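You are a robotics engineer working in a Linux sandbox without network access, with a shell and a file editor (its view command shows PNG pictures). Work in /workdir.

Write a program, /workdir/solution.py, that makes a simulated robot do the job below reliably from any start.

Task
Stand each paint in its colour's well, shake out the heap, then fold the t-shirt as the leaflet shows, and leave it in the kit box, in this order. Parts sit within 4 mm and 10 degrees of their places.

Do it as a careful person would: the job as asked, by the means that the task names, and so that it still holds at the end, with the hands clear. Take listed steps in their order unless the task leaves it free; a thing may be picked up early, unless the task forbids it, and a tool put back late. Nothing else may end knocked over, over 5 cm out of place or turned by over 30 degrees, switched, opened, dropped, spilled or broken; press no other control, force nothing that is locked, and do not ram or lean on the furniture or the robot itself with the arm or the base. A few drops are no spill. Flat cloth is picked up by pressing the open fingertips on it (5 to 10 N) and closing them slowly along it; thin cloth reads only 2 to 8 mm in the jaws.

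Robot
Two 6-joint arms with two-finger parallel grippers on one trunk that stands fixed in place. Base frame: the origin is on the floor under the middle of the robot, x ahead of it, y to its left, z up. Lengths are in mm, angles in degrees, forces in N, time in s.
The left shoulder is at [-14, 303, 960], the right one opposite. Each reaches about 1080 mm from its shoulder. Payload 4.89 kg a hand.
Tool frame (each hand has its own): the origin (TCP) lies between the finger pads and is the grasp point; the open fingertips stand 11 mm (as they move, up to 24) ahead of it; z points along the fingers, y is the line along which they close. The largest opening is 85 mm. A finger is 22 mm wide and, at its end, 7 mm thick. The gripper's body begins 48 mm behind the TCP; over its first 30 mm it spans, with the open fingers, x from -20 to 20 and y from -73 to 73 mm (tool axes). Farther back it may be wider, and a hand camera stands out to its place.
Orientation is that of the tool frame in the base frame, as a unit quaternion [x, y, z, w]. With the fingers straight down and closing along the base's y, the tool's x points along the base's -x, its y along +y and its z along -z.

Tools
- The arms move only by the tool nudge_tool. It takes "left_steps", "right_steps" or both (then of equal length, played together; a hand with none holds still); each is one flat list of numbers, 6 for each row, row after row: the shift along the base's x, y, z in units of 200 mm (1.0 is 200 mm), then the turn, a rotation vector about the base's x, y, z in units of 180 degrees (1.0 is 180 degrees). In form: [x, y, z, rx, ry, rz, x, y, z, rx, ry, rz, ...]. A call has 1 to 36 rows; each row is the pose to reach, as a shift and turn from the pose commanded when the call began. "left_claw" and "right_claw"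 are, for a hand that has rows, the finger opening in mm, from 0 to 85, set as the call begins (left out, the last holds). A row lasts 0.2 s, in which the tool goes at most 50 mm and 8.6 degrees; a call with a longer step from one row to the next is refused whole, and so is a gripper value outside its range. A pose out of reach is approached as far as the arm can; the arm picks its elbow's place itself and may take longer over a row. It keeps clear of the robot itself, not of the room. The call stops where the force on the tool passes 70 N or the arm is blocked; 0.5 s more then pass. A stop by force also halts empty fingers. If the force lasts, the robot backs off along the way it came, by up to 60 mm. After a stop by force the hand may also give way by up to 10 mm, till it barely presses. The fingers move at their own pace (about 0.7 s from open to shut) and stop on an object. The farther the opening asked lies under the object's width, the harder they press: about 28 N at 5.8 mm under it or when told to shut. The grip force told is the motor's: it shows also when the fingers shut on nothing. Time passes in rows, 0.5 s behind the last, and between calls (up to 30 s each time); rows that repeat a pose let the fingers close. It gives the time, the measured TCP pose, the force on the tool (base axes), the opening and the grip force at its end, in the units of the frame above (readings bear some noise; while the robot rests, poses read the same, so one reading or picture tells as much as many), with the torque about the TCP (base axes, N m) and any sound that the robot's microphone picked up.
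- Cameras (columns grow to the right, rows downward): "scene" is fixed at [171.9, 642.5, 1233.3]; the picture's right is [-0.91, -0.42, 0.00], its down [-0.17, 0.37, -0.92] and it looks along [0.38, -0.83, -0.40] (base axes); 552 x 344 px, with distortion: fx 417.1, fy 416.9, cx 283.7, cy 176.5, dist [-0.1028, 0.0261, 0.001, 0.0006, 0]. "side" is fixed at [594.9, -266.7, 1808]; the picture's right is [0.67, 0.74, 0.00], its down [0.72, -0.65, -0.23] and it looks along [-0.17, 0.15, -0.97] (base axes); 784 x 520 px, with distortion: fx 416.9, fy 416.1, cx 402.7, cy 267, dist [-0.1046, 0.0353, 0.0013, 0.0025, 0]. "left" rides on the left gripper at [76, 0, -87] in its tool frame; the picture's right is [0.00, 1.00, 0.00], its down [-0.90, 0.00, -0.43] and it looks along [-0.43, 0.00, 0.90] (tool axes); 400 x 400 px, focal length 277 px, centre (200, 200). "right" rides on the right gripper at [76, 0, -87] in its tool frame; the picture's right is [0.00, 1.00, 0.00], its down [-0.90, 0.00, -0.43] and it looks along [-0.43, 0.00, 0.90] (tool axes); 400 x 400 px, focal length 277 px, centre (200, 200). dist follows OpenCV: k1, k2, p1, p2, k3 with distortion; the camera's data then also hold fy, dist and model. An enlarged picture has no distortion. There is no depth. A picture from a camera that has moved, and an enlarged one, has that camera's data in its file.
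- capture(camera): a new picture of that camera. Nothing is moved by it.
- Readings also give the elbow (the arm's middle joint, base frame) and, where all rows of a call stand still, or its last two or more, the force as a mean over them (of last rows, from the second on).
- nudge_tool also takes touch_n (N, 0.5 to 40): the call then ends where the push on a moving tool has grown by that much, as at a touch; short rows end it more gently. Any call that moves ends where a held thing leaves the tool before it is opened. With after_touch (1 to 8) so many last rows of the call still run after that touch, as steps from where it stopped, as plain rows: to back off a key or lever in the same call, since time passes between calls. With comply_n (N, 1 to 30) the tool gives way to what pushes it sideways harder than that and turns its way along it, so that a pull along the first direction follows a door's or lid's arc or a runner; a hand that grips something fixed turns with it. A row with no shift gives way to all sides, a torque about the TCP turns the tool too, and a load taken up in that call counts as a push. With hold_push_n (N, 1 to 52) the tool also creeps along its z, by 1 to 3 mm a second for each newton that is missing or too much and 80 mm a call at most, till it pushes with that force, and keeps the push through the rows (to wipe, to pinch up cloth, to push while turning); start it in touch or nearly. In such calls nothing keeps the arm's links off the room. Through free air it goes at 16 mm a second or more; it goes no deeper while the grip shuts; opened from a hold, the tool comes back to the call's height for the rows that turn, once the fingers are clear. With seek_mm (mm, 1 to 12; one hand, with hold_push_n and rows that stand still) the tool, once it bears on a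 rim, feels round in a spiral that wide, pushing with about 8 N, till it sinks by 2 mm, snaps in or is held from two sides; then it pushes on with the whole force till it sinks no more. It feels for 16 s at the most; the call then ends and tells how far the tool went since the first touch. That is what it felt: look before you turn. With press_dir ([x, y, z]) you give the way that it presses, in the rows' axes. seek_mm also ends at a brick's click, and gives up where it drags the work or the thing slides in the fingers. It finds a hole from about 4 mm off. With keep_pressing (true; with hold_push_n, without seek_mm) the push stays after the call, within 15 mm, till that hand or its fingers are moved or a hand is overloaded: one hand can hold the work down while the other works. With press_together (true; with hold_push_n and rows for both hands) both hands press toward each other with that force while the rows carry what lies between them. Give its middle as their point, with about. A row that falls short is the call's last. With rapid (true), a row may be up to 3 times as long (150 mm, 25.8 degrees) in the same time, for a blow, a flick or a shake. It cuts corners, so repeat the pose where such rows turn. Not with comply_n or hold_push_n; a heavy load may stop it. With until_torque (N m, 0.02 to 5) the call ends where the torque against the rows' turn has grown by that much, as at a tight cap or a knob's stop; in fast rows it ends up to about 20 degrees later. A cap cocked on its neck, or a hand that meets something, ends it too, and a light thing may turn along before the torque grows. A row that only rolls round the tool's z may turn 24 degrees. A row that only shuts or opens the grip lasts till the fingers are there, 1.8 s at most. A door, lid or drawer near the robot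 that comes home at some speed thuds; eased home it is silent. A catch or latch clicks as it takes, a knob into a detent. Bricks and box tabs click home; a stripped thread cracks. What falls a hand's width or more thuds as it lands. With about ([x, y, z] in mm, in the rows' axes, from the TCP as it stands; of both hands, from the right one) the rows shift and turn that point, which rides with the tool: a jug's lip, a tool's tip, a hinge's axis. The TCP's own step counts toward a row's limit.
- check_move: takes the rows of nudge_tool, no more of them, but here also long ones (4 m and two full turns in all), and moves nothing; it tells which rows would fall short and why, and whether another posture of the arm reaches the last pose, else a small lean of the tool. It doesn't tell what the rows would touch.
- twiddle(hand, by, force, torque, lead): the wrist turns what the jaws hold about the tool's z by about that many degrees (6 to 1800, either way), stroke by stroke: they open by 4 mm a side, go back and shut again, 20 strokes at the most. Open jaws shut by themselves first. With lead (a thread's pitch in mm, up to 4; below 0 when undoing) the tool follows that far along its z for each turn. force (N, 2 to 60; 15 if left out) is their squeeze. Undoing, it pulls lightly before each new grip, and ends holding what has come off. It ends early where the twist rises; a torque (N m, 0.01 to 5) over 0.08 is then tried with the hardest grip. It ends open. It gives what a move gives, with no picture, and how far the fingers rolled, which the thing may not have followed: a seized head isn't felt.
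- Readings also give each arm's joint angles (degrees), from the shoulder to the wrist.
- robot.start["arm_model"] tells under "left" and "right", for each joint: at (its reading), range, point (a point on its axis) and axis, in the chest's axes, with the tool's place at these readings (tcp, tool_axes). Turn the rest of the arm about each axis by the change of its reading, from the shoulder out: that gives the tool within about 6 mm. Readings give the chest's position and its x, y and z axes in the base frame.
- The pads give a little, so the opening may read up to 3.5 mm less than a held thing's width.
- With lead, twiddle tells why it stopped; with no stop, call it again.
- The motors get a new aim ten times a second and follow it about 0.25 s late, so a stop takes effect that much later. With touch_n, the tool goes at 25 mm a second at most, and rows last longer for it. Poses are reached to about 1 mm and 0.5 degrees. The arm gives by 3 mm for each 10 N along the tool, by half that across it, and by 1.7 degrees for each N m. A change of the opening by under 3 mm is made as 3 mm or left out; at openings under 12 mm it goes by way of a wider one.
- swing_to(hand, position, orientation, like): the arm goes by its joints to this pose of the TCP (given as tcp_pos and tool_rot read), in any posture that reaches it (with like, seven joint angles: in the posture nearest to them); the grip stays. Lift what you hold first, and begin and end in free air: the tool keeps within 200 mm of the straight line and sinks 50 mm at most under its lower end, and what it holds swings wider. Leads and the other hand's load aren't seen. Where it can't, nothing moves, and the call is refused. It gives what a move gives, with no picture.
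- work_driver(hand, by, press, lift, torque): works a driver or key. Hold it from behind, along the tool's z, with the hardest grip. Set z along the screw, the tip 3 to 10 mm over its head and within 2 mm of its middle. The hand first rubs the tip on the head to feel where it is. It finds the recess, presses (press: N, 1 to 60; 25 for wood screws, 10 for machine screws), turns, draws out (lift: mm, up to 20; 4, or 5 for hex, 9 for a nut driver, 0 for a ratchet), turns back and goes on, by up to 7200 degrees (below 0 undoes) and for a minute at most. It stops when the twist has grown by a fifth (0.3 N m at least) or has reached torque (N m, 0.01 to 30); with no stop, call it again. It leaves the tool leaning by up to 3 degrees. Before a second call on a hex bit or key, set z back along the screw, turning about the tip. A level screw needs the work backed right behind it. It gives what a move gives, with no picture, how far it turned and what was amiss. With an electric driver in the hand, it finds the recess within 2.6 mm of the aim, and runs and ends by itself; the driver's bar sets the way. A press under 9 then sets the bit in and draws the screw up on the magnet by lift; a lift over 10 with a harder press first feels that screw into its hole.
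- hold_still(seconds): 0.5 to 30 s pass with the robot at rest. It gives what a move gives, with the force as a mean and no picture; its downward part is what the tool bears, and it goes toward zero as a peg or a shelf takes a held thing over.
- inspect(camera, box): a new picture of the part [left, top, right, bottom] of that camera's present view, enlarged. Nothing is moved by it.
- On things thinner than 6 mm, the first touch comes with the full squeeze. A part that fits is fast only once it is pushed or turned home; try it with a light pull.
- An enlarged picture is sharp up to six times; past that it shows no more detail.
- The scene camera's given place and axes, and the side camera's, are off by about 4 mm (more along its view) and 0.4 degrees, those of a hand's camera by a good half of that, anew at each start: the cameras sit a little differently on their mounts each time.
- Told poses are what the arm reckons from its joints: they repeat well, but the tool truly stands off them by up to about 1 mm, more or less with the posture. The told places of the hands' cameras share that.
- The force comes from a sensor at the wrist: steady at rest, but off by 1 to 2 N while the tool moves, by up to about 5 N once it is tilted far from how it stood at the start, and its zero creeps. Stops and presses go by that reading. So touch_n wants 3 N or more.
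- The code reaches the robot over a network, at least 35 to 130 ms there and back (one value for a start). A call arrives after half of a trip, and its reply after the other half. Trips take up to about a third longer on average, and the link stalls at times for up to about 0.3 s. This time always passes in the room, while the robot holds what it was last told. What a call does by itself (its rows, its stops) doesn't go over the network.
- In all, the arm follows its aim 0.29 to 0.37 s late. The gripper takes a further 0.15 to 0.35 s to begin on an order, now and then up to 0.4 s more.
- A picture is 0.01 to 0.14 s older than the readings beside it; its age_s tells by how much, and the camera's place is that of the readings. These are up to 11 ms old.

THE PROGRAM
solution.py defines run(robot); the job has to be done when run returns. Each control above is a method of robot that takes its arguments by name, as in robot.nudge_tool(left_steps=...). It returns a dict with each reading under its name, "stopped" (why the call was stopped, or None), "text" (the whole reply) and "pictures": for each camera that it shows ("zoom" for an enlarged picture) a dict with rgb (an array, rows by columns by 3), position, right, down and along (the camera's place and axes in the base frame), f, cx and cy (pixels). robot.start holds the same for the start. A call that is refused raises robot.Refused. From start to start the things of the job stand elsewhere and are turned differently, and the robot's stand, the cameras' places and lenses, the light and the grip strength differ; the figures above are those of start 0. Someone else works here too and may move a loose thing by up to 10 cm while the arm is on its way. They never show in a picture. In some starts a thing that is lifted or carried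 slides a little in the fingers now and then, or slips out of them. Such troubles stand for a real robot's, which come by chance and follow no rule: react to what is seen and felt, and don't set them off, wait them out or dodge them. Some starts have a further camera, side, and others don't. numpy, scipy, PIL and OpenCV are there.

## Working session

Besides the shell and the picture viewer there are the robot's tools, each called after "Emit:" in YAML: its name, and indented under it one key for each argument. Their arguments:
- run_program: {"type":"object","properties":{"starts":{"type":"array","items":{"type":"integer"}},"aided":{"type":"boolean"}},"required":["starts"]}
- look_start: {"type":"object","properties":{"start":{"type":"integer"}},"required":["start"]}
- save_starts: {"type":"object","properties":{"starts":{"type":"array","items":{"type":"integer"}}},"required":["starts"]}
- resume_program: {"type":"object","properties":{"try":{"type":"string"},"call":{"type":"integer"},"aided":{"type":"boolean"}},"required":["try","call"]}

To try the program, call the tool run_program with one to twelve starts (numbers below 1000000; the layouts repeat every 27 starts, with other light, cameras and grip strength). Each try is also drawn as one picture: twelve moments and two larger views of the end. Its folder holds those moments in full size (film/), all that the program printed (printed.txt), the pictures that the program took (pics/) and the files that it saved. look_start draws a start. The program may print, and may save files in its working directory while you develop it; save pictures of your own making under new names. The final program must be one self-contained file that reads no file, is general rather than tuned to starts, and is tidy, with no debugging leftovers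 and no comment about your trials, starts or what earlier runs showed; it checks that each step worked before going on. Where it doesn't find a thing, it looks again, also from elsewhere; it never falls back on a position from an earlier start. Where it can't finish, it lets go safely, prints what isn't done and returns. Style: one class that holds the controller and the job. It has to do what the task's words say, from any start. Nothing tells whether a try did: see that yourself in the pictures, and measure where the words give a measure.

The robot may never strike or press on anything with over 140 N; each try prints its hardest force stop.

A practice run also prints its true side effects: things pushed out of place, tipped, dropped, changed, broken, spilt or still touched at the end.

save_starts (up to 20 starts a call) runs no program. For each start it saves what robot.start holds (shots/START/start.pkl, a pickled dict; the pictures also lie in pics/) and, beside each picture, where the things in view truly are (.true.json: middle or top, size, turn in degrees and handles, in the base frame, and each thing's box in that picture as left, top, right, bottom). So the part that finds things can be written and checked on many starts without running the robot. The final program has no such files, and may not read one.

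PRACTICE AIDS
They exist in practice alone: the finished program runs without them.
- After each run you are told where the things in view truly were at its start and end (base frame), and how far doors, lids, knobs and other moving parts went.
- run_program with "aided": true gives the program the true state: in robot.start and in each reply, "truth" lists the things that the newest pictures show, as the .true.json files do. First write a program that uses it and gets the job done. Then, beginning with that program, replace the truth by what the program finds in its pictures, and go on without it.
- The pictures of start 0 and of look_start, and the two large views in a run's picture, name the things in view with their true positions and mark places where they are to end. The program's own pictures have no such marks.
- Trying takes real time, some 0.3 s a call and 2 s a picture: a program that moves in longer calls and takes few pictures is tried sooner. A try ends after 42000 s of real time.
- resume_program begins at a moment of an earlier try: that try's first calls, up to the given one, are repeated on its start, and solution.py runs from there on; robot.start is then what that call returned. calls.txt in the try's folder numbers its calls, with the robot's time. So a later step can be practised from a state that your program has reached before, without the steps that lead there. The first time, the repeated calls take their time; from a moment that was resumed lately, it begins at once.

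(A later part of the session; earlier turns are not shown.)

View /workdir/view/m.png

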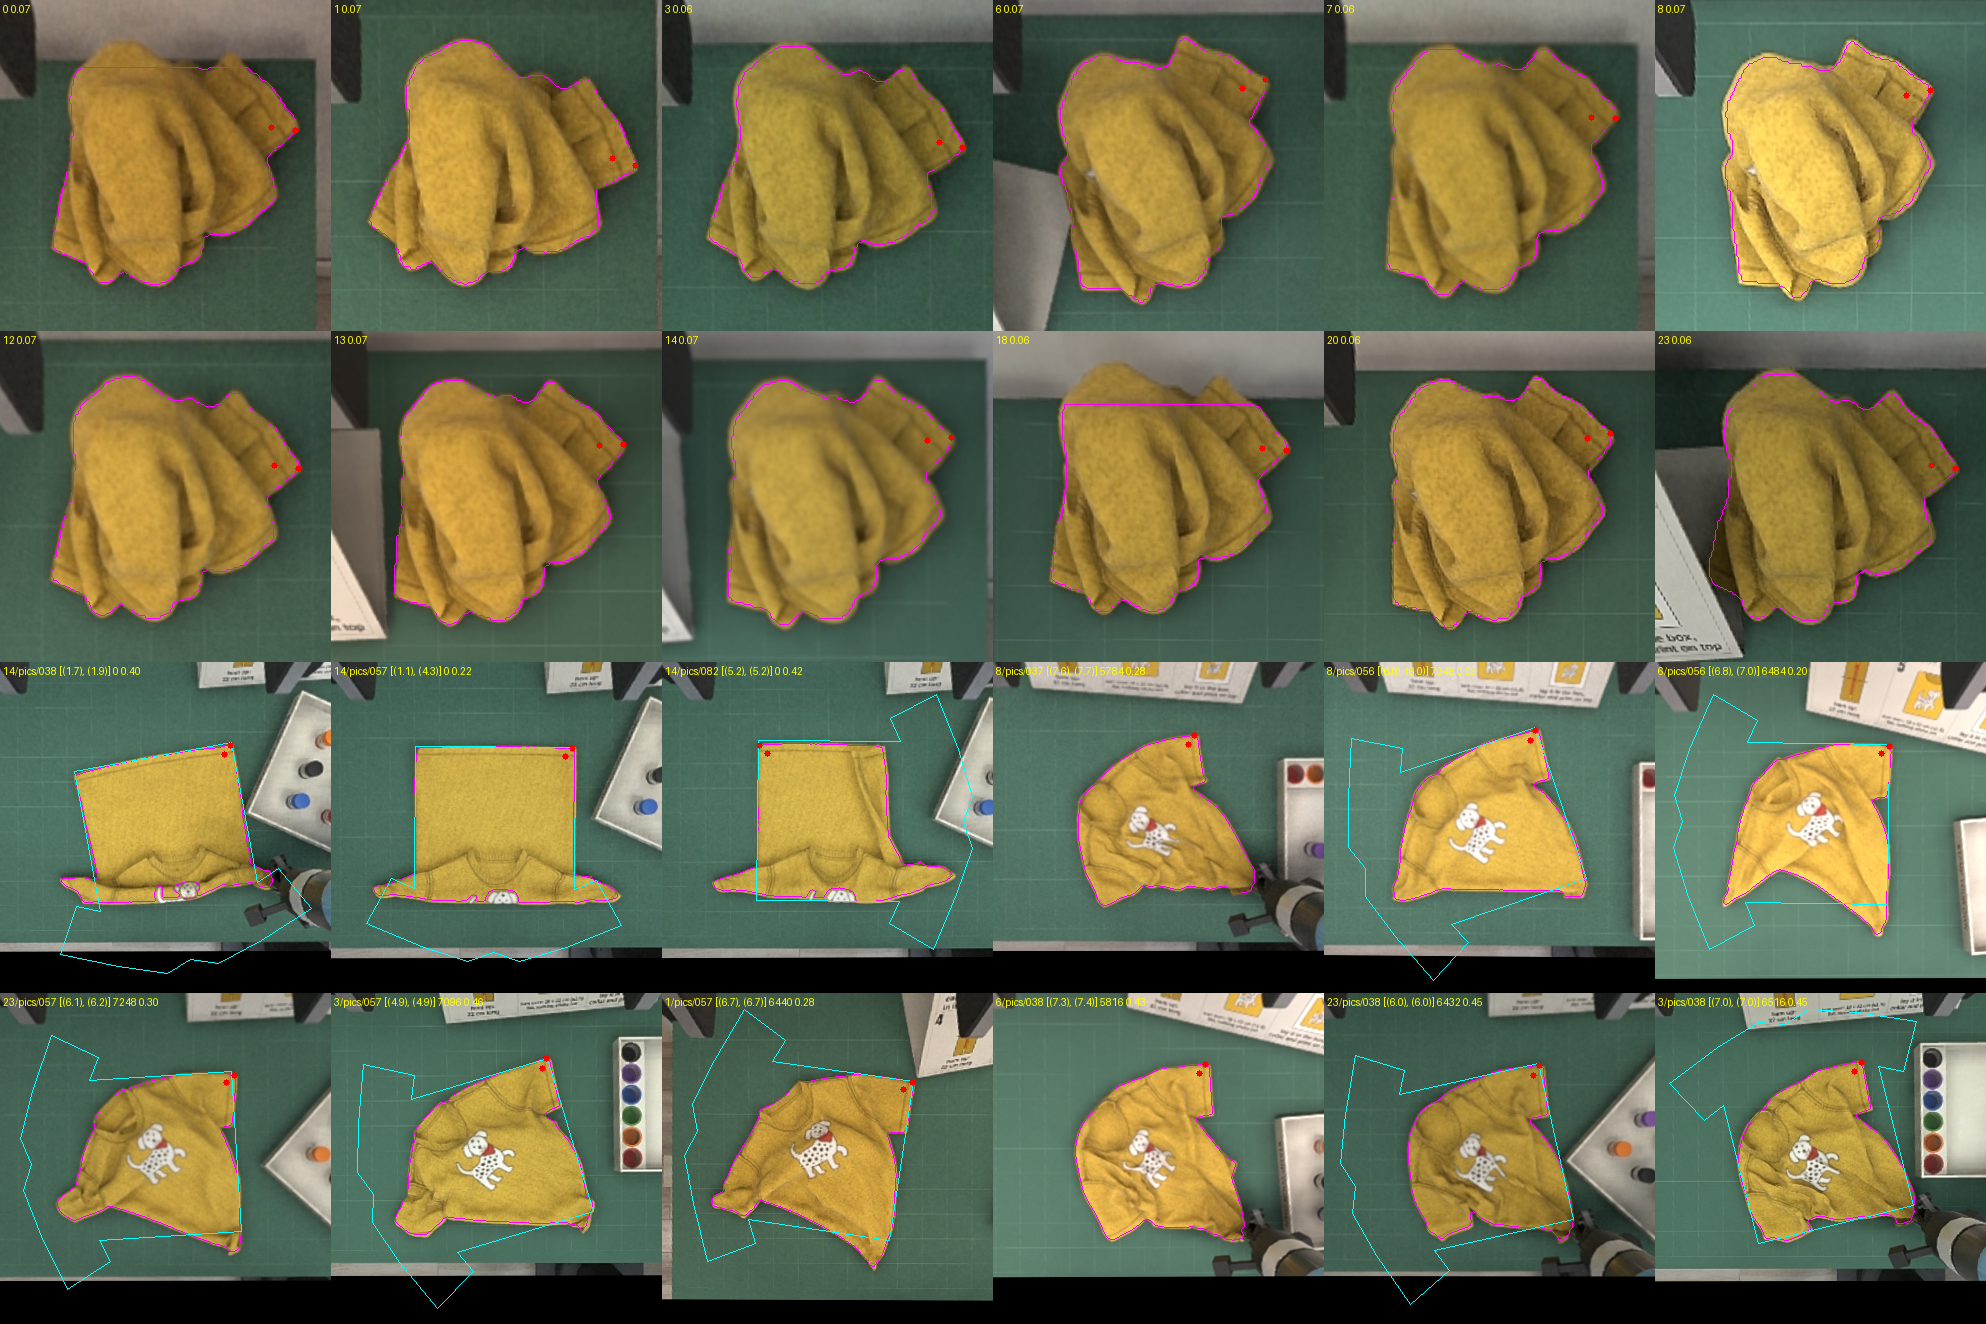

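```bash
cd /workdir && ls && wc -l src/*.py && cat src/a_geometry.py src/b_vision.py
```

```text
build.py
core0.py
core1.py
core2.py
exp.py
f1.txt
f2.txt
fake.py
fake2.py
geo.py
lay.py
layouts.pkl
lg.py
log.txt
pics
runs
shots
solution.py
src
start0
t1.py
t2.py
t3.py
t4.py
tools_montage.py
v1.py
v2.py
v3.py
v4.py
v5.py
v6.py
view
  213 src/a_geometry.py
  192 src/b_vision.py
  104 src/c_control.py
  178 src/d_box.py
   24 src/x_paints.py
  711 total
"""Stands the paints in their wells, then shakes out the t-shirt, folds it and lays it in the kit box.

A pose is (x, y, z, yaw, lean x, lean y): the fingers point straight down, close across the yaw's
heading, and are then leant by so many degrees toward x and y. A place is (x, y, yaw) on the table.
"""
import itertools
import time  #dev

import cv2
import numpy as np
from scipy.optimize import least_squares, minimize
from scipy.spatial.transform import Rotation

TABLE, FLOOR, BAR, RIM, LID = 740.0, 745.0, 760.0, 774.0, 788.0
SIDE = {"left": 1, "right": -1}
OTHER = {"left": "right", "right": "left"}
UP = np.array([0.0, 0.0, 1.0])
RISE = np.array([0.0, 0.0, 1.0, 0.0, 0.0, 0.0])
CAMERA = np.array([76.0, 0.0, -87.0])
FAST = 85

BOX = np.array([128.0, 169.0])
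WELLS = np.array([(41 * k - 102.5, 140.5) for k in range(6)])
HUES = {"red": 0, "orange": 23, "green": 116, "blue": 222, "purple": 264, "shirt": 44, "table": 164}
COLOURS = [*HUES, "black", "pale"]
PAINTS = ["red", "orange", "green", "blue", "purple", "black"]

# The flat shirt, along it from the collar line and across it from its middle; then its size when folded.
LENGTH, BODY = 430, 160
HALF = np.array([(18, 0), (0, 52), (30, 145), (75, 255), (165, 205), (145, BODY), (LENGTH, BODY)], float)
SHIRT = np.concatenate([HALF, HALF[:0:-1] * (1, -1)])
FOLDED = np.array([220.0, 180.0])


class Miss(Exception):
    """A step did not work out."""


def vec(*values):
    return np.array(values, float)


def norm(v):
    return np.linalg.norm(v, axis=-1)


def unit(v):
    v = np.asarray(v, float)
    return v / np.maximum(norm(v), 1e-9)[..., None]


def heading(angle):
    return np.stack([np.cos(np.radians(angle)), np.sin(np.radians(angle))], -1)


def bearing(v):
    return np.degrees(np.arctan2(v[..., 1], v[..., 0]))


def wrap(angle, period=360):
    return (angle + period / 2) % period - period / 2


def excess(value, limit):
    return np.maximum(value - limit, 0)


def put(place, points):
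    """Points given in the frame of a place, in the base frame."""
    return place[:2] + np.asarray(points) @ heading(place[2] + vec(0, 90))


def local(place, points):
    return (np.asarray(points) - place[:2]) @ heading(place[2] + vec(0, 90)).T


def grid(low, high, cell):
    lines = (np.arange(a, b + cell / 2, cell, dtype=np.float32) for a, b in zip(low, high))
    return np.stack(np.meshgrid(*lines, indexing="ij"), -1)


def rectangle(half):
    return half * np.array([(-1, -1), (1, -1), (1, 1), (-1, 1)])


def along(polygon, step):
    sides = zip(polygon, np.roll(polygon, -1, 0))
    return np.concatenate([np.linspace(a, b, int(norm(b - a) / step) + 1, endpoint=False) for a, b in sides])


def pose(xy, z, yaw=0, lean=0):
    return vec(xy[0], xy[1], z, yaw, *(lean * heading(yaw)))


def axes(q):
    zero = np.zeros_like(q[..., 3])
    lean = Rotation.from_rotvec(np.stack([q[..., 5], -q[..., 4], zero], -1), degrees=True)
    yaw = Rotation.from_rotvec(np.stack([zero, zero, q[..., 3]], -1), degrees=True)
    return (lean * yaw).as_matrix() * vec(-1, 1, -1)


def tip_of(q):
    return q[..., :3] + 24 * axes(q)[..., 2]


def over(xy, z, yaw=0, lean=-12):
    """The pose that has the hand's camera at this point."""
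    q = pose(xy, z, yaw, lean)
    q[:3] -= axes(q) @ CAMERA
    return q


def foot(hand):
    return vec(60, 420 * SIDE[hand], 960)


def outward(hand, xy):
    return bearing(np.asarray(xy)[..., :2] - foot(hand)[:2])


def natural(hand, xy, yaw, period=360):
    """The same yaw, as near as can be to the middle of the wrist's range."""
    middle = outward(hand, xy) + SIDE[hand] * 15
    return middle + wrap(yaw - middle, period)


def arm(hand, poses):
    """Stretch, wrist roll and a chain of balls (x, y, z, radius) of the arm for each pose."""
    q = np.atleast_2d(poses)
    frame, tcp, base = axes(q), q[:, :3], np.tile(foot(hand), (len(q), 1))
    x, z = frame[..., 0], frame[..., 2]
    w3 = tcp - 242 * z
    radius = norm((w3 - base)[:, :2])
    pan = bearing(w3 - base) + SIDE[hand] * np.degrees(np.arcsin(np.minimum(134 / radius, 1)))
    ahead = np.c_[heading(pan), np.zeros(len(q))]
    link = unit(np.cross(z, np.cross(UP, ahead)))
    n = SIDE[hand] * np.cross(UP, ahead)
    w2 = w3 - 100 * link
    w1 = w2 + 134 * n
    stretch = np.where(radius > 170, norm(w1 - base), 0.0)
    roll = np.degrees(np.arctan2((np.cross(z, link) * x).sum(1), -(link * x).sum(1)))
    roll = q[:, 3] - pan + wrap(roll - q[:, 3] + pan)
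    bend = np.arccos(np.clip((stretch**2 + 425**2 - 392**2) / (850 * stretch + 1e-9), -1, 1))
    lift = (np.arctan2(((w1 - base) * ahead).sum(1), (w1 - base)[:, 2]) - bend)[:, None]
    elbow = base + 425 * (np.sin(lift) * ahead + np.cos(lift) * UP)
    links = [(base - 160 * UP, base + 10 * UP, 65), (base, base - 150 * n, 60),
             (base - 138 * n, elbow - 138 * n, 50), (elbow - 150 * n, elbow, 58),
             (elbow, w1, 42), (w1 + 20 * n, w2, 42), (w2 - 20 * link, w3, 42),
             (w3 - 20 * z, tcp - 75 * z, 42), (tcp + frame @ CAMERA, tcp + frame @ vec(40, 0, -110), 25),
             (tcp + frame @ vec(0, 45, -55), tcp + frame @ vec(0, -45, -55), 22)]
    balls = [np.c_[a + (b - a) * f, np.full(len(q), r)] for a, b, r in links for f in np.linspace(0, 1, 6)]
    return stretch, roll, np.stack(balls, 1)


def gap(a, b):
    """Least distance between the chains of balls a and b, pose by pose."""
    a, b = np.float32(a), np.float32(b)
    p, q = a[..., :3], b[..., :3]
    square = (p * p).sum(2)[:, :, None] + (q * q).sum(2)[:, None] - 2 * p @ q.transpose(0, 2, 1)
    return (np.sqrt(np.maximum(square, 0)) - a[:, :, None, 3] - b[:, None, :, 3]).min((1, 2))


def strain(hand, poses, other=None):
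    """How far each pose is from being easy for the arm and clear of the other arm."""
    stretch, roll, balls = arm(hand, poses)
    cost = 5 * excess(stretch, 800) + 3 * excess(215, stretch) + 3 * excess(abs(roll), 155)
    cost += 3 * excess(30, gap(balls[:, :18], balls[:, 36:]))
    cost += 3 * excess(TABLE + 30, (balls[:, 24:, 2] - balls[:, 24:, 3]).min(1))
    if other is not None:
        cost += 2 * excess(75, gap(balls, arm(OTHER[hand], other)[2]))
    return cost


def aside(hand, work):
    """A resting pose that leaves the other arm room for these poses."""
    spots = [vec(x, y * SIDE[hand]) for x, y in ((580, 480), (560, 380), (540, 620), (420, 760), (250, 860))]
    rests = [pose(xy, 1120, outward(hand, xy)) for xy in spots]
    return min(rests, key=lambda rest: strain(OTHER[hand], work, rest).sum())


def in_air(hand, tip, yaw, twist, near):
    """Poses, with their costs, that have the fingertips at this point (x, y, height over the table)."""
    middle = outward(hand, tip)
    leans = [(0, 0), near[4:]] + [size * heading(middle + way) for size in (8, 16, 26, 36, 48, 60)
                                  for way in (0, 35, -35, 75, -75, 130, -130, 180)]
    q = np.array([(*tip + TABLE * UP, yaw + turn, *lean) for turn in {-twist, 0, twist} for lean in leans])
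    q[:, :3] -= 24 * axes(q)[..., 2]
    return q, 0.5 * norm(q[:, 4:]) + 0.5 * abs(q[:, 3] - yaw) + 0.3 * norm((q - near)[:, 3:])


def on_table(hand, xy, yaw, width, twist):
    """Poses, with their costs, that set both open fingertips on the table, one on each side of xy."""
    leans = (0, 4, -4, 8, -8, *range(-38, -8, 6), *range(14, 39, 6))
    turn, lean = (a.ravel() for a in np.meshgrid(np.arange(-twist, twist + 1, 15), leans))
    yaws = natural(hand, xy, yaw + turn, 180)
    q = np.c_[xy + heading(yaws) * np.clip(lean, -10, 10)[:, None], TABLE + 11 * abs(np.sin(np.radians(lean))),
              yaws, lean[:, None] * heading(yaws)]
    q[:, :3] -= (24 - 13 * (width / 85) ** 2.6) * axes(q)[..., 2]
    return q, abs(lean) + 0.6 * abs(turn)


def easiest(options, fixed):
    """Of each hand's poses and costs, the poses that go best together and with a hand that is fixed."""
    poses = dict(fixed)
    for hand in ([*options] * 2)[:2 * len(options) - 1]:
        q, cost = options[hand]
        poses[hand] = q[(cost + strain(hand, q, poses.get(OTHER[hand]))).argmin()]
    return {hand: poses[hand] for hand in options}


MAP = grid((100, -600), (1100, 1100), 2)


def project(view, points):
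    d = np.asarray(points, np.float32) - np.float32(view["position"])
    depth = d @ np.float32(view["along"])
    uv = np.stack([d @ np.float32(view[axis]) for axis in ("right", "down")], -1) / np.maximum(depth, 1)[..., None]
    uv = uv * view["f"] + (view["cx"], view["cy"])
    uv[depth <= 1] = -1e4
    return np.float32(uv.clip(-1e4, 1e4))


def sample(view, xy, z, image=None):
    """What the picture shows at these points of a level plane."""
    uv = project(view, np.concatenate([xy, np.full_like(xy[..., :1], z)], -1)) - 0.5
    return cv2.remap(view["rgb"] if image is None else image, uv[..., 0], uv[..., 1], cv2.INTER_LINEAR)


def chroma(image):
    image = cv2.GaussianBlur(image.astype(np.float32), (0, 0), 1)
    return image / (image.sum(-1, keepdims=True) + 12)


def green(image):
    c = chroma(image)
    return c[..., 1] - c[..., 0] > 0.05


def yellow(image):
    c = chroma(image)
    return (c[..., 0] - c[..., 2] > 0.2) & (c[..., 1] - c[..., 2] > 0.12)


def coloured(image, white, colour):
    """Where the image has this colour, given how the box's white looks in it."""
    hue, saturation, value = cv2.split(cv2.cvtColor(np.float32(image / white), cv2.COLOR_RGB2HSV))
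    label = abs(wrap(hue[..., None] - vec(*HUES.values()))).argmin(-1)
    label[(saturation < 0.26) | (value < 0.22)] = COLOURS.index("black")
    label[(saturation < 0.26) & (value > 0.54) | (value == 0)] = COLOURS.index("pale")
    return label == COLOURS.index(colour)


def disc(size):
    return cv2.getStructuringElement(cv2.MORPH_ELLIPSE, (size, size))


def share(mask, size):
    """The part of a disc round each cell that the mask fills."""
    return cv2.filter2D(np.float32(mask), -1, disc(size) / disc(size).sum(), borderType=cv2.BORDER_CONSTANT)


def peak(score, xy):
    index = np.unravel_index(score.argmax(), score.shape)
    return score[index], np.float64(xy[index])


def find_circle(view, white, colour, xy, z, radius, reach):
    """The middle of a lid or ring of this colour near xy, or None."""
    patch = xy + grid((-reach - 25,) * 2, (reach + 25,) * 2, 0.25)
    image = sample(view, patch, z)
    likeness = np.clip(2 - 3.2 * (image / white).max(-1), 0, 1) if colour == "black" else coloured(image, white, colour)
    out = norm(grid((-25, -25), (25, 25), 0.25)) - radius
    kernel = -out * np.exp(-out**2 / 4) / (out + radius + 1)
    response = cv2.filter2D(np.float32(likeness), -1, kernel / kernel[out < 0].sum())
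    score, middle = peak(response * (norm(patch - xy) <= reach), patch)
    if hasattr(find_circle, 'seen'): find_circle.seen = score  #dev
    return middle if score > 0.4 else None


def white_of(view, box):
    pixels = sample(view, put(box, grid(-BOX + 8, BOX - 8, 4)), RIM).reshape(-1, 3)
    pixels = pixels[pixels.min(1) > 70]
    return np.percentile(pixels if len(pixels) else view["rgb"].reshape(-1, 3), 65, axis=0)


def well_shares(view, box, white):
    """How much of each paint's colour each well shows."""
    patches = [sample(view, put(box, well + grid((-14, -14), (14, 14), 2)), BAR) for well in WELLS]
    return np.array([[coloured(patch, white, colour).mean() for colour in PAINTS] for patch in patches])


def fit_box(view, guess, level):
    """The place near a guess where the box's outline lies on the picture's edges."""
    edge = along(rectangle(BOX), 4)
    normals = np.sign(edge) * (abs(edge) >= BOX - 1e-6)
    light = np.minimum(view["rgb"][..., 0], np.float32(1.5 * level))

    def mismatch(fit, reach):
        inner, outer = (put(fit, edge * (1 + fit[3] / 170) + way * reach * normals)[None] for way in (-1, 1))
        return (sample(view, outer, RIM, light) - sample(view, inner, RIM, light)).mean()

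    fit = vec(*guess, 0)
    for reach in (4, 2, 1):
        simplex = np.vstack([fit, fit + reach * np.diag((1, 1, 0.4, 0.3))])
        fit = minimize(mismatch, fit, (reach,), "Nelder-Mead", options={"initial_simplex": simplex, "xatol": 0.05}).x
    return fit[:3]


def find_box(view):
    """The box's place, with the wells toward its y, or None."""
    xy = MAP[::3, ::3]
    image = sample(view, xy, RIM)
    table = green(image)
    if table.sum() < 500:
        return None
    level = np.median(image[table][:, 1])
    pale = np.float32(np.clip(image[..., 0] / level - 0.6, 0, 1) * ~table)
    window, scores = grid((-240, -240), (240, 240), 6), []
    for yaw in range(0, 180, 3):
        out = (abs(local(vec(0, 0, yaw), window)) - BOX).max(-1)
        inner, outer = (out < 0) & (out > -24), (out > 4) & (out < 24)
        template = np.float32(inner / inner.sum() - outer / outer.sum())
        scores.append(cv2.filter2D(pale, -1, template, borderType=cv2.BORDER_CONSTANT))
    places, score = np.dstack([xy, 3 * np.argmax(scores, 0)]), np.max(scores, 0)
    for _ in range(6):
        guess = peak(score, places)[1]
        score[norm(xy - guess[:2]) < 22] = 0
        box = fit_box(view, guess, level)
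        for place in (box, box - (0, 0, 180)):
            shares = well_shares(view, place, white_of(view, box))
            if len(set(shares.argmax(1)[shares.max(1) > 0.45])) >= 5:
                return place
    return None


def lookup(field, xy):
    """A map's values at these points."""
    cell = np.float32((np.reshape(xy, (1, -1, 2)) - MAP[0, 0]) / 2).reshape(-1, 1, 2)
    parts = [cv2.remap(field, part[..., 1], part[..., 0], cv2.INTER_LINEAR, borderMode=cv2.BORDER_REPLICATE)
             for part in np.array_split(cell, len(cell) // 30000 + 1)]
    return np.concatenate(parts).reshape(np.shape(xy)[:-1])


def depth_in(mask):
    """How far each point of the map is inside the mask; below zero outside."""
    inside, outside = (cv2.distanceTransform(np.uint8(part), cv2.DIST_L2, 5) for part in (mask, ~mask))
    return 2 * (inside - outside) - np.float32(2 * mask - 1)


def contours(mask):
    return cv2.findContours(np.uint8(mask), cv2.RETR_EXTERNAL, cv2.CHAIN_APPROX_NONE)[0]


def filled(contour):
    return cv2.fillPoly(np.zeros(MAP.shape[:2], np.uint8), [contour], 1) > 0


def outline(mask):
    cells = max(contours(mask), key=len)[:, 0]
    return np.float64(MAP[cells[:, 1], cells[:, 0]])


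def find_cloth(view, z=TABLE + 4):
    """The shirt on the map: the largest yellow patch that has the table round it, or None."""
    image = sample(view, MAP, z)
    table = green(image)
    top = cv2.findNonZero(cv2.erode(np.uint8(table), disc(5)))
    if top is None:
        return None
    cloth = cv2.morphologyEx(np.uint8(yellow(image) & filled(cv2.convexHull(top))), cv2.MORPH_CLOSE, disc(5))
    patches = [filled(contour) for contour in contours(cloth) if cv2.contourArea(contour) > 1500]
    patches = [patch for patch in patches if table[cv2.dilate(np.uint8(patch), disc(11)) > patch].mean() > 0.2]
    return max(patches, key=np.sum, default=None)


def print_area(view, cloth):
    """How much of the print shows, in square mm."""
    plain = yellow(sample(view, MAP, TABLE + 4))
    return 4 * (~plain & (depth_in(cloth) > 8)).sum()


def find_tip(cloth, merit):
    """The sharp point of the outline that has most merit, and the way into the cloth from it."""
    points = outline(cloth)
    tip = points[(merit(points) - 150 * lookup(share(cloth, 31), points)).argmax()]
    return tip, unit(MAP[cloth & (norm(MAP - tip) < 45)].mean(0) - tip)


def find_hem(cloth):
    """The shirt's place, if its hem and both sides lie straight, or None."""
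    depth = depth_in(cloth)
    edge = along(np.array([(LENGTH - 160, BODY), (LENGTH, BODY), (LENGTH, -BODY), (LENGTH - 160, -BODY)]), 8)
    edge = edge[(edge[:, 0] > LENGTH - 160)]
    corners = cv2.approxPolyDP(np.float32(outline(cloth)), 8, True)[:, 0]
    fits = []
    for a, b in itertools.permutations(np.float64(corners), 2):
        yaw = bearing(a - b) - 90
        place = vec(*(a + b) / 2 - LENGTH * heading(yaw), yaw)
        if abs(norm(a - b) - 2 * BODY) < 60 and lookup(depth, put(place, (LENGTH - 80, 0))) > 50:
            fit = least_squares(lambda change: lookup(depth, put(place + change - 1, edge)), np.ones(3), diff_step=0.3, loss="soft_l1", f_scale=3)
            fits.append((abs(fit.fun).mean(), *place + fit.x - 1))
    if hasattr(find_hem, 'seen'): find_hem.seen = sorted(round(f[0], 1) for f in fits)  #dev
    return vec(*min(fits)[1:]) if fits and min(fits)[0] < 7 else None
```

```bash
cd /workdir && cat src/c_control.py src/d_box.py src/x_paints.py build.py
```

```text
class Job:
    """The two arms' controller, and the job that is done with it."""

    def __init__(self, robot):
        self.robot = robot
        self.state = robot.start
        self.box = self.home = self.white = self.room = None
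        self.bias = {}
        self.t0 = time.time()  #dev
        self.truth = {t['name']: t for t in robot.start.get('truth', [])}  #dev
        self.file = open('log.txt', 'w')  #dev

#dev{
    def note(self, *a):
        print(*a, file=self.file, flush=True)

    def log(self, s):
        st = self.state
        self.note(f"[{st['t']:.1f}s real {time.time()-self.t0:.0f}] {s} " + ' '.join(f"{h[0].upper()}{self.at(h).round().astype(int).tolist()} o{st[h+'_opening']} F{st[h+'_force']}" for h in SIDE))
        if hasattr(self.robot, 'tag'): self.robot.tag = s

    def shirt(self):
        t = self.truth.get('yellow t-shirt')
        if t: self.note('    shirt', np.int32(t['own_corners']).tolist(), t['neck'], t['lies_open'], t['top_z'])
        return t

#dev}
    # The controller

    def call(self, name, **args):
        reply = getattr(self.robot, name)(**args)
        if "left_tcp_pos" in reply:
            self.state = reply
        if reply.get('truth'): self.truth.update({t['name']: t for t in reply['truth']})  #dev
        if reply.get('stopped'): self.note('  stopped:', reply['stopped'][:110])  #dev
        return reply

    def at(self, hand):
        frame = Rotation.from_quat(self.state[hand + "_tool_rot"]).as_matrix()
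        lean = np.degrees(np.arccos(np.clip(-frame[2, 2], -1, 1))) * unit(frame[:2, 2])
        ahead = Rotation.from_rotvec([-lean[1], lean[0], 0], degrees=True).apply(-frame[:, 0])
        joints = self.state[hand + "_joint angles"]
        near = SIDE[hand] * (joints[6] - joints[0])
        return vec(*self.state[hand + "_tcp_pos"], near + wrap(bearing(ahead) - near), *lean)

    def force(self, hand):
        return vec(*self.state[hand + "_force"])

    def opening(self, hand):
        return self.state[hand + "_opening"]

    def play(self, paths, claws=None, **options):
        """Runs through lists of poses, one for each hand; tells whether it came to their ends."""
        origins = {hand: self.at(hand) for hand in paths}
        for first in range(0, len(next(iter(paths.values()))), 36):
            args = dict(options)
            for hand, path in paths.items():
                origin, rows = path[first - 1] if first else origins[hand], np.array(path[first:first + 36])
                turns = Rotation.from_matrix(axes(rows) @ axes(origin).T).as_rotvec() / np.pi
                args[hand + "_steps"] = np.c_[(rows - origin)[:, :3] / 200, turns].ravel().tolist()
                if claws and hand in claws:
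                    args[hand + "_claw"] = float(claws[hand])
            if self.call("nudge_tool", **args)["stopped"]:
                return False
        for h in paths:  #dev
            if np.abs(self.at(h) - paths[h][-1]).max() > 6: self.note('  SHORT', h, (self.at(h) - paths[h][-1]).round())  #dev
        return all(abs(self.at(hand) - path[-1]).max() < 12 for hand, path in paths.items())

    def move(self, goals, step=45, claws=None, wait=0, rest=0, **options):
        """Takes each hand through its goal poses, at step mm a row, with still rows before and after."""
        goals = {hand: goal if isinstance(goal, list) else [goal] for hand, goal in goals.items()}
        paths = {hand: [self.at(hand)] * (wait + 1) for hand in goals}
        turn = 8.2 * max(1, step / 45)
        for k in range(max(map(len, goals.values()))):
            legs = {hand: goal[min(k, len(goal) - 1)] - paths[hand][-1] for hand, goal in goals.items()}
            rows = int(1 + max(max(norm(d[:3]) / step, (abs(d[3]) + norm(d[4:])) / turn) for d in legs.values()))
            for hand, leg in legs.items():
                paths[hand] += list(paths[hand][-1] + np.outer(np.arange(1, rows + 1) / rows, leg))
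        if step > 48:
            options["rapid"] = True
        return self.play({hand: path[1:] + path[-1:] * rest for hand, path in paths.items()}, claws, **options)

    def go(self, goals, **options):
        if not self.move(goals, **options):
            raise Miss("an arm did not get where it was sent")

    def grip(self, claws, rows=1, **options):
        for hand, opening in claws.items():
            options.update({hand + "_claw": float(opening), hand + "_steps": [0.0] * 6 * rows})
        self.call("nudge_tool", **options)

    def release(self, hands, width, rise=60):
        self.move({hand: self.at(hand) + rise * RISE for hand in hands}, claws=dict.fromkeys(hands, width), wait=4, step=30)

    def snap(self, camera):
        return self.call("capture", camera=camera)["pictures"][camera]

    def look(self, hand, q, width=85):
        """A picture from this pose, which is reached from above the things on the table."""
        now = self.at(hand)
        way = [now + (LID + 80 - now[2]) * RISE] if now[2] < LID + 60 else []
        self.move({hand: way + [q]}, claws={hand: width}, step=FAST, rest=1)
        return self.snap(hand)

    # The box and the paints

    def survey(self):
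        """Maps the table from above, with each point's distance to the free top's edge, and finds the box."""
        xy = grid((100, -600), (1100, 1200), 4)
        for shift in ((0, 0), (110, -130), (0, 180)):
            self.go({hand: over(vec(410, 200 + 300 * side) + shift, TABLE + 720) for hand, side in SIDE.items()},
                    claws=dict.fromkeys(SIDE, 85), step=FAST, rest=1)
            views = [self.snap(hand) for hand in ("right", "left")]
            found = [box for box in map(find_box, views) if box is not None]
            if found:
                break
        else:
            raise Miss("the kit box is not to be seen")
        self.box = found[0]
        free = (abs(local(self.box, xy)) - BOX).max(-1) < 22
        for view in views:
            free |= green(sample(view, xy, TABLE))
        free = cv2.morphologyEx(np.uint8(free), cv2.MORPH_CLOSE, disc(5))
        self.room = 4 * (cv2.distanceTransform(free, cv2.DIST_L2, 5) - cv2.distanceTransform(1 - free, cv2.DIST_L2, 5))
        self.log(f'survey {self.box.round(1)}')  #dev

    def room_at(self, xy):
        cell = np.int32((xy - (98, -602)) / 4).clip(0, np.array(self.room.shape) - 1)
        return self.room[cell[..., 0], cell[..., 1]]

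    def see_box(self, hand):
        """Looks at the box from close above, and follows it if it has been moved."""
        for height in (410, 410, 700, 410, 700, 410):
            yaw = natural(hand, self.box, self.box[2], 180)
            view = self.look(hand, over(put(self.box, (0, -25)), TABLE + height, yaw))
            last, box = self.box, find_box(view)
            if box is not None:
                self.box, self.white = box, white_of(view, box)
                if height < 500 and norm((box - last)[:2]) < 25:
                    return view
        raise Miss("the kit box is not to be seen")

    def pinpoint(self, hand, colour, xy, z, radius, reach, yaw):
        """The middle of a lid or a well's ring, as seen from right above it."""
        for _ in range(3):
            view = self.look(hand, over(xy, z + 190, yaw, 0), 44)
            middle = find_circle(view, white_of(view, self.box), colour, xy, z, radius, reach)
            if middle is None:
                break
            if norm(middle - xy) < 12:
                return middle - put(vec(0, 0, yaw), self.bias.get(hand, (0, 0)))
            xy = middle
        raise Miss(f"the {colour} paint or its well is not where it was")

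    def calibrate(self, hand, colour, xy):
        """Finds how the camera sits on its mount, by looking at one lid from two opposite sides."""
        yaw = natural(hand, xy, outward(hand, xy) + 105 * SIDE[hand])
        first, second = (self.pinpoint(hand, colour, xy, LID, 15, 25, turn) for turn in (yaw, yaw - 180 * SIDE[hand]))
        if norm(first - second) > 18:
            raise Miss("the paint moved while it was looked at")
        self.bias[hand] = local(vec(0, 0, yaw), (first - second) / 2)
        self.log(f'bias {self.bias[hand].round(2)}')  #dev

    def loose_paints(self, view, wells):
        """Where each paint is that does not stand in its well; None where it is not seen."""
        xy = put(self.box, grid(-BOX - 110, BOX + 110, 1))
        image, inside = sample(view, xy, LID), (abs(local(self.box, xy)) < BOX).all(-1)
        eye = np.array(view["position"])
        below = eye[:2] + (xy - eye[:2]) * (eye[2] - BAR) / (eye[2] - LID)
        places = {}
        for colour, well in wells.items():
            well, mask = put(self.box, well), coloured(image, self.white, colour)
            lid = norm(xy - well) < 10.5
            if mask[lid].mean() < 0.9 or np.ptp(np.percentile((image[lid] / self.white).max(1), (4, 96))) > 0.2:
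                mask &= norm(below - well) > 22
                score, middle = peak((share(mask, 25) - 0.7 * share(mask, 61)) * (0.5 + 0.5 * inside), xy)
                places[colour] = middle if score > 0.25 else None
        return places

    def stand_paints(self):
        spots = put(self.box, [*WELLS[::5], *rectangle(vec(70, 90))])
        work = {side: [q for xy in spots for yaw in [natural(side, xy, self.box[2], 180)]
                       for q in (pose(xy, LID, yaw), over(xy, LID + 190, yaw, 0))] for side in SIDE}
        hand = min(SIDE, key=lambda side: strain(side, work[side], aside(OTHER[side], work[side])).max())
        self.go({OTHER[hand]: aside(OTHER[hand], work[hand])}, step=FAST)
        wells, misses = None, 0
        while misses < 10:
            try:
                view = self.see_box(hand)
                if wells is None:
                    wells = dict(zip(PAINTS, WELLS[well_shares(view, self.box, self.white).argmax(0)]))
                loose = self.loose_paints(view, wells)
                self.log(f'box {self.box.round(1)} loose ' + str({k: v if v is None else local(self.box, v).round().tolist() for k, v in loose.items()}))  #dev
                if not loose:
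                    return
                seen = {colour: xy for colour, xy in loose.items() if xy is not None}
                if not seen:
                    raise Miss(f"the {' and the '.join(loose)} paint is not to be seen")
                colour = max(seen, key=lambda name: local(self.box, seen[name])[1])
                if hand not in self.bias:
                    self.calibrate(hand, colour, seen[colour])
                self.stand_paint(hand, colour, seen.pop(colour), wells[colour], list(seen.values()))
                misses += 0.3
            except Miss as miss:
                misses, reason = misses + 1, miss
                self.log(f'MISS {miss}')  #dev
                self.let_go()
        raise Miss(reason)

    def stand_paint(self, hand, colour, lid, well, others):
        yaw = natural(hand, (lid + put(self.box, well)) / 2, self.box[2], 180)
        well = self.pinpoint(hand, colour, put(self.box, well), BAR, 19.5, 9, yaw)
        lid = self.pinpoint(hand, colour, lid, LID, 15, 30, yaw)
        seat = LID + 11
        self.go({hand: [pose(lid, seat + 60, yaw), pose(lid, seat + 22, yaw)]}, step=25, rest=1)
        self.go({hand: pose(lid, seat, yaw)}, touch_n=6)
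        self.grip({hand: 24})
        self.log(f'gripped {colour} {lid.round(1)} {self.truth.get(colour + " fabric paint", {}).get("centre")}')  #dev
        if abs(self.opening(hand) - 30) > 2.5:
            raise Miss(f"the {colour} paint is not between the fingers")
        before = well - 45 * heading(self.box[2] + 90)
        crowded = any(norm(np.linspace(lid, before, 30) - other).min() < 44 for other in others)
        z = seat + (52 if crowded or (abs(local(self.box, lid)) > BOX).any() else 26)
        if self.move({hand: [pose(xy, z, yaw) for xy in (lid, before, well)]}, step=25, rest=1) and self.opening(hand) > 27:
            self.move({hand: pose(well, seat + 20, yaw)}, step=15, rest=1)
            self.log(f'above {well.round(1)} {self.at(hand).round(1)}')  #dev
            self.move({hand: pose(well, seat - 0.5, yaw)}, touch_n=4)
            self.log(f'down {self.at(hand).round(1)}')  #dev
            if self.at(hand)[2] > seat + 10:
                self.grip({hand: 24}, 2, hold_push_n=7, seek_mm=4)
                self.log(f'SEEK {self.at(hand).round(1)} {self.state["text"][:300]}')  #dev
        if self.opening(hand) < 27:
            raise Miss(f"the {colour} paint slipped out of the fingers")
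        if self.at(hand)[2] > seat + 8:
            self.move({hand: [pose(xy, z + 10, yaw) for xy in (well, before, lid)]}, step=25)
            self.move({hand: pose(lid, seat - 5, yaw)}, touch_n=4)
            raise Miss(f"the {colour} paint does not go into its well")
        self.release([hand], 40)

    def slide_box(self, goal, lane):
        """Takes the box by a wall and slides it to a place, turning it on the line x = lane."""
        holds = [((side * (BOX[0] - 2.5), y), 90) for side in (1, -1) for y in (0, -60, 60)]
        holds += [((x, 2.5 - BOX[1]), 0) for x in (0, -60, 60)]
        for _ in range(7):
            self.see_box("left")
            start, end = self.box, vec(*goal[:2], self.box[2] + wrap(goal[2] - self.box[2]))
            if norm((end - start)[:2]) < 12 and abs(end - start)[2] < 4:
                return
            keys = [start, end]
            if norm((end - start)[:2]) > 60 or abs(end - start)[2] > 15:
                lead = np.clip((end[1] - start[1]) / 3, -60, 60)
                keys[1:1] = vec(lane, start[1] + lead, start[2]), vec(lane, end[1] - lead, end[2])
            places = np.vstack([start] + [np.linspace(a, b, 2 + int(max(norm((b - a)[:2]) / 30, abs(b - a)[2] / 6)))[1:]
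                                          for a, b in zip(keys, keys[1:])])
            options = []
            for point, across in holds:
                for spin in (0, 180):
                    yaw = natural("left", put(start, point), start[2] + across + spin) - start[2]
                    path = np.array([pose(put(place, point), RIM + 2, place[2] + yaw) for place in places])
                    easy = np.cumprod(strain("left", path) < 10).sum()
                    options.append((easy - abs(vec(*point)).min() / 200 - abs(arm("left", path)[1]).max() / 300, path[:easy]))
            path = max(options, key=lambda option: option[0])[1]
            if len(path) < 2:
                break
            self.go({"left": path[0] + 70 * RISE}, claws={"left": 22}, step=FAST)
            self.go({"left": path[0] + 28 * RISE}, step=20)
            if self.move({"left": path[0]}, touch_n=6):
                self.grip({"left": 2})
                self.log(f'wall {local(start, path[0, :2]).round()}')  #dev
                if self.opening("left") > 2.8:
                    self.move({"left": list(path[1:])}, step=48)
                    self.box = places[len(path) - 1]
                self.log(f'slid to {self.box.round()}')  #dev
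            self.release(["left"], 20)
        raise Miss("the kit box does not slide")

    def let_go(self):
        """Sets down what a hand holds, opens the hands and lifts them."""
        for hand in SIDE:
            if self.at(hand)[2] < LID + 80:
                self.release([hand], min(self.opening(hand) + 14, 85))

    def lane(self, y0, y1):
        xs = np.arange(300, 700, 4)
        room = self.room_at(grid((300, min(y0, y1)), (696, max(y0, y1)), 4)).min(1)
        return xs[np.minimum(room, 186).argmax()], room.max()

    def work(self):
        self.survey()
        self.stand_paints()
        self.log('PAINTS DONE')
        self.move({'right': aside('right', [pose(xy, z) for xy in put(self.box, rectangle(BOX)) for z in (RIM, 1100)])}, step=FAST)
        self.home = self.box
        lane, room = self.lane(max(self.box[1], 0), 560); self.note('lane', lane, room)
        self.slide_box(vec(lane, 520, 90 if self.home[0] % 2 < 1 else -90), lane)
        self.log(f'PARKED {self.box.round(1)}')
        self.slide_box(self.home, lane)
        self.log(f'HOME {self.box.round(1)} {self.home.round(1)}')


def run(robot):
    job = Job(robot)
    try:
        job.work()
    except Exception:
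        import traceback; job.note(traceback.format_exc()); print('EXC')
import sys,re
def build(parts,final=False,out='solution.py'):
    s=''.join(open(f'src/{p}.py').read() for p in parts)
    if final:
        s=re.sub(r'#dev\{.*?#dev\}\n','',s,flags=re.S); s=''.join(l for l in s.splitlines(True) if not l.rstrip().endswith('#dev'))
    open(out,'w').write(s)
if __name__=='__main__':
    a=[x for x in sys.argv[1:] if x!='final']
    build(['a_geometry','b_vision','c_control','d_box']+a,'final' in sys.argv)
```

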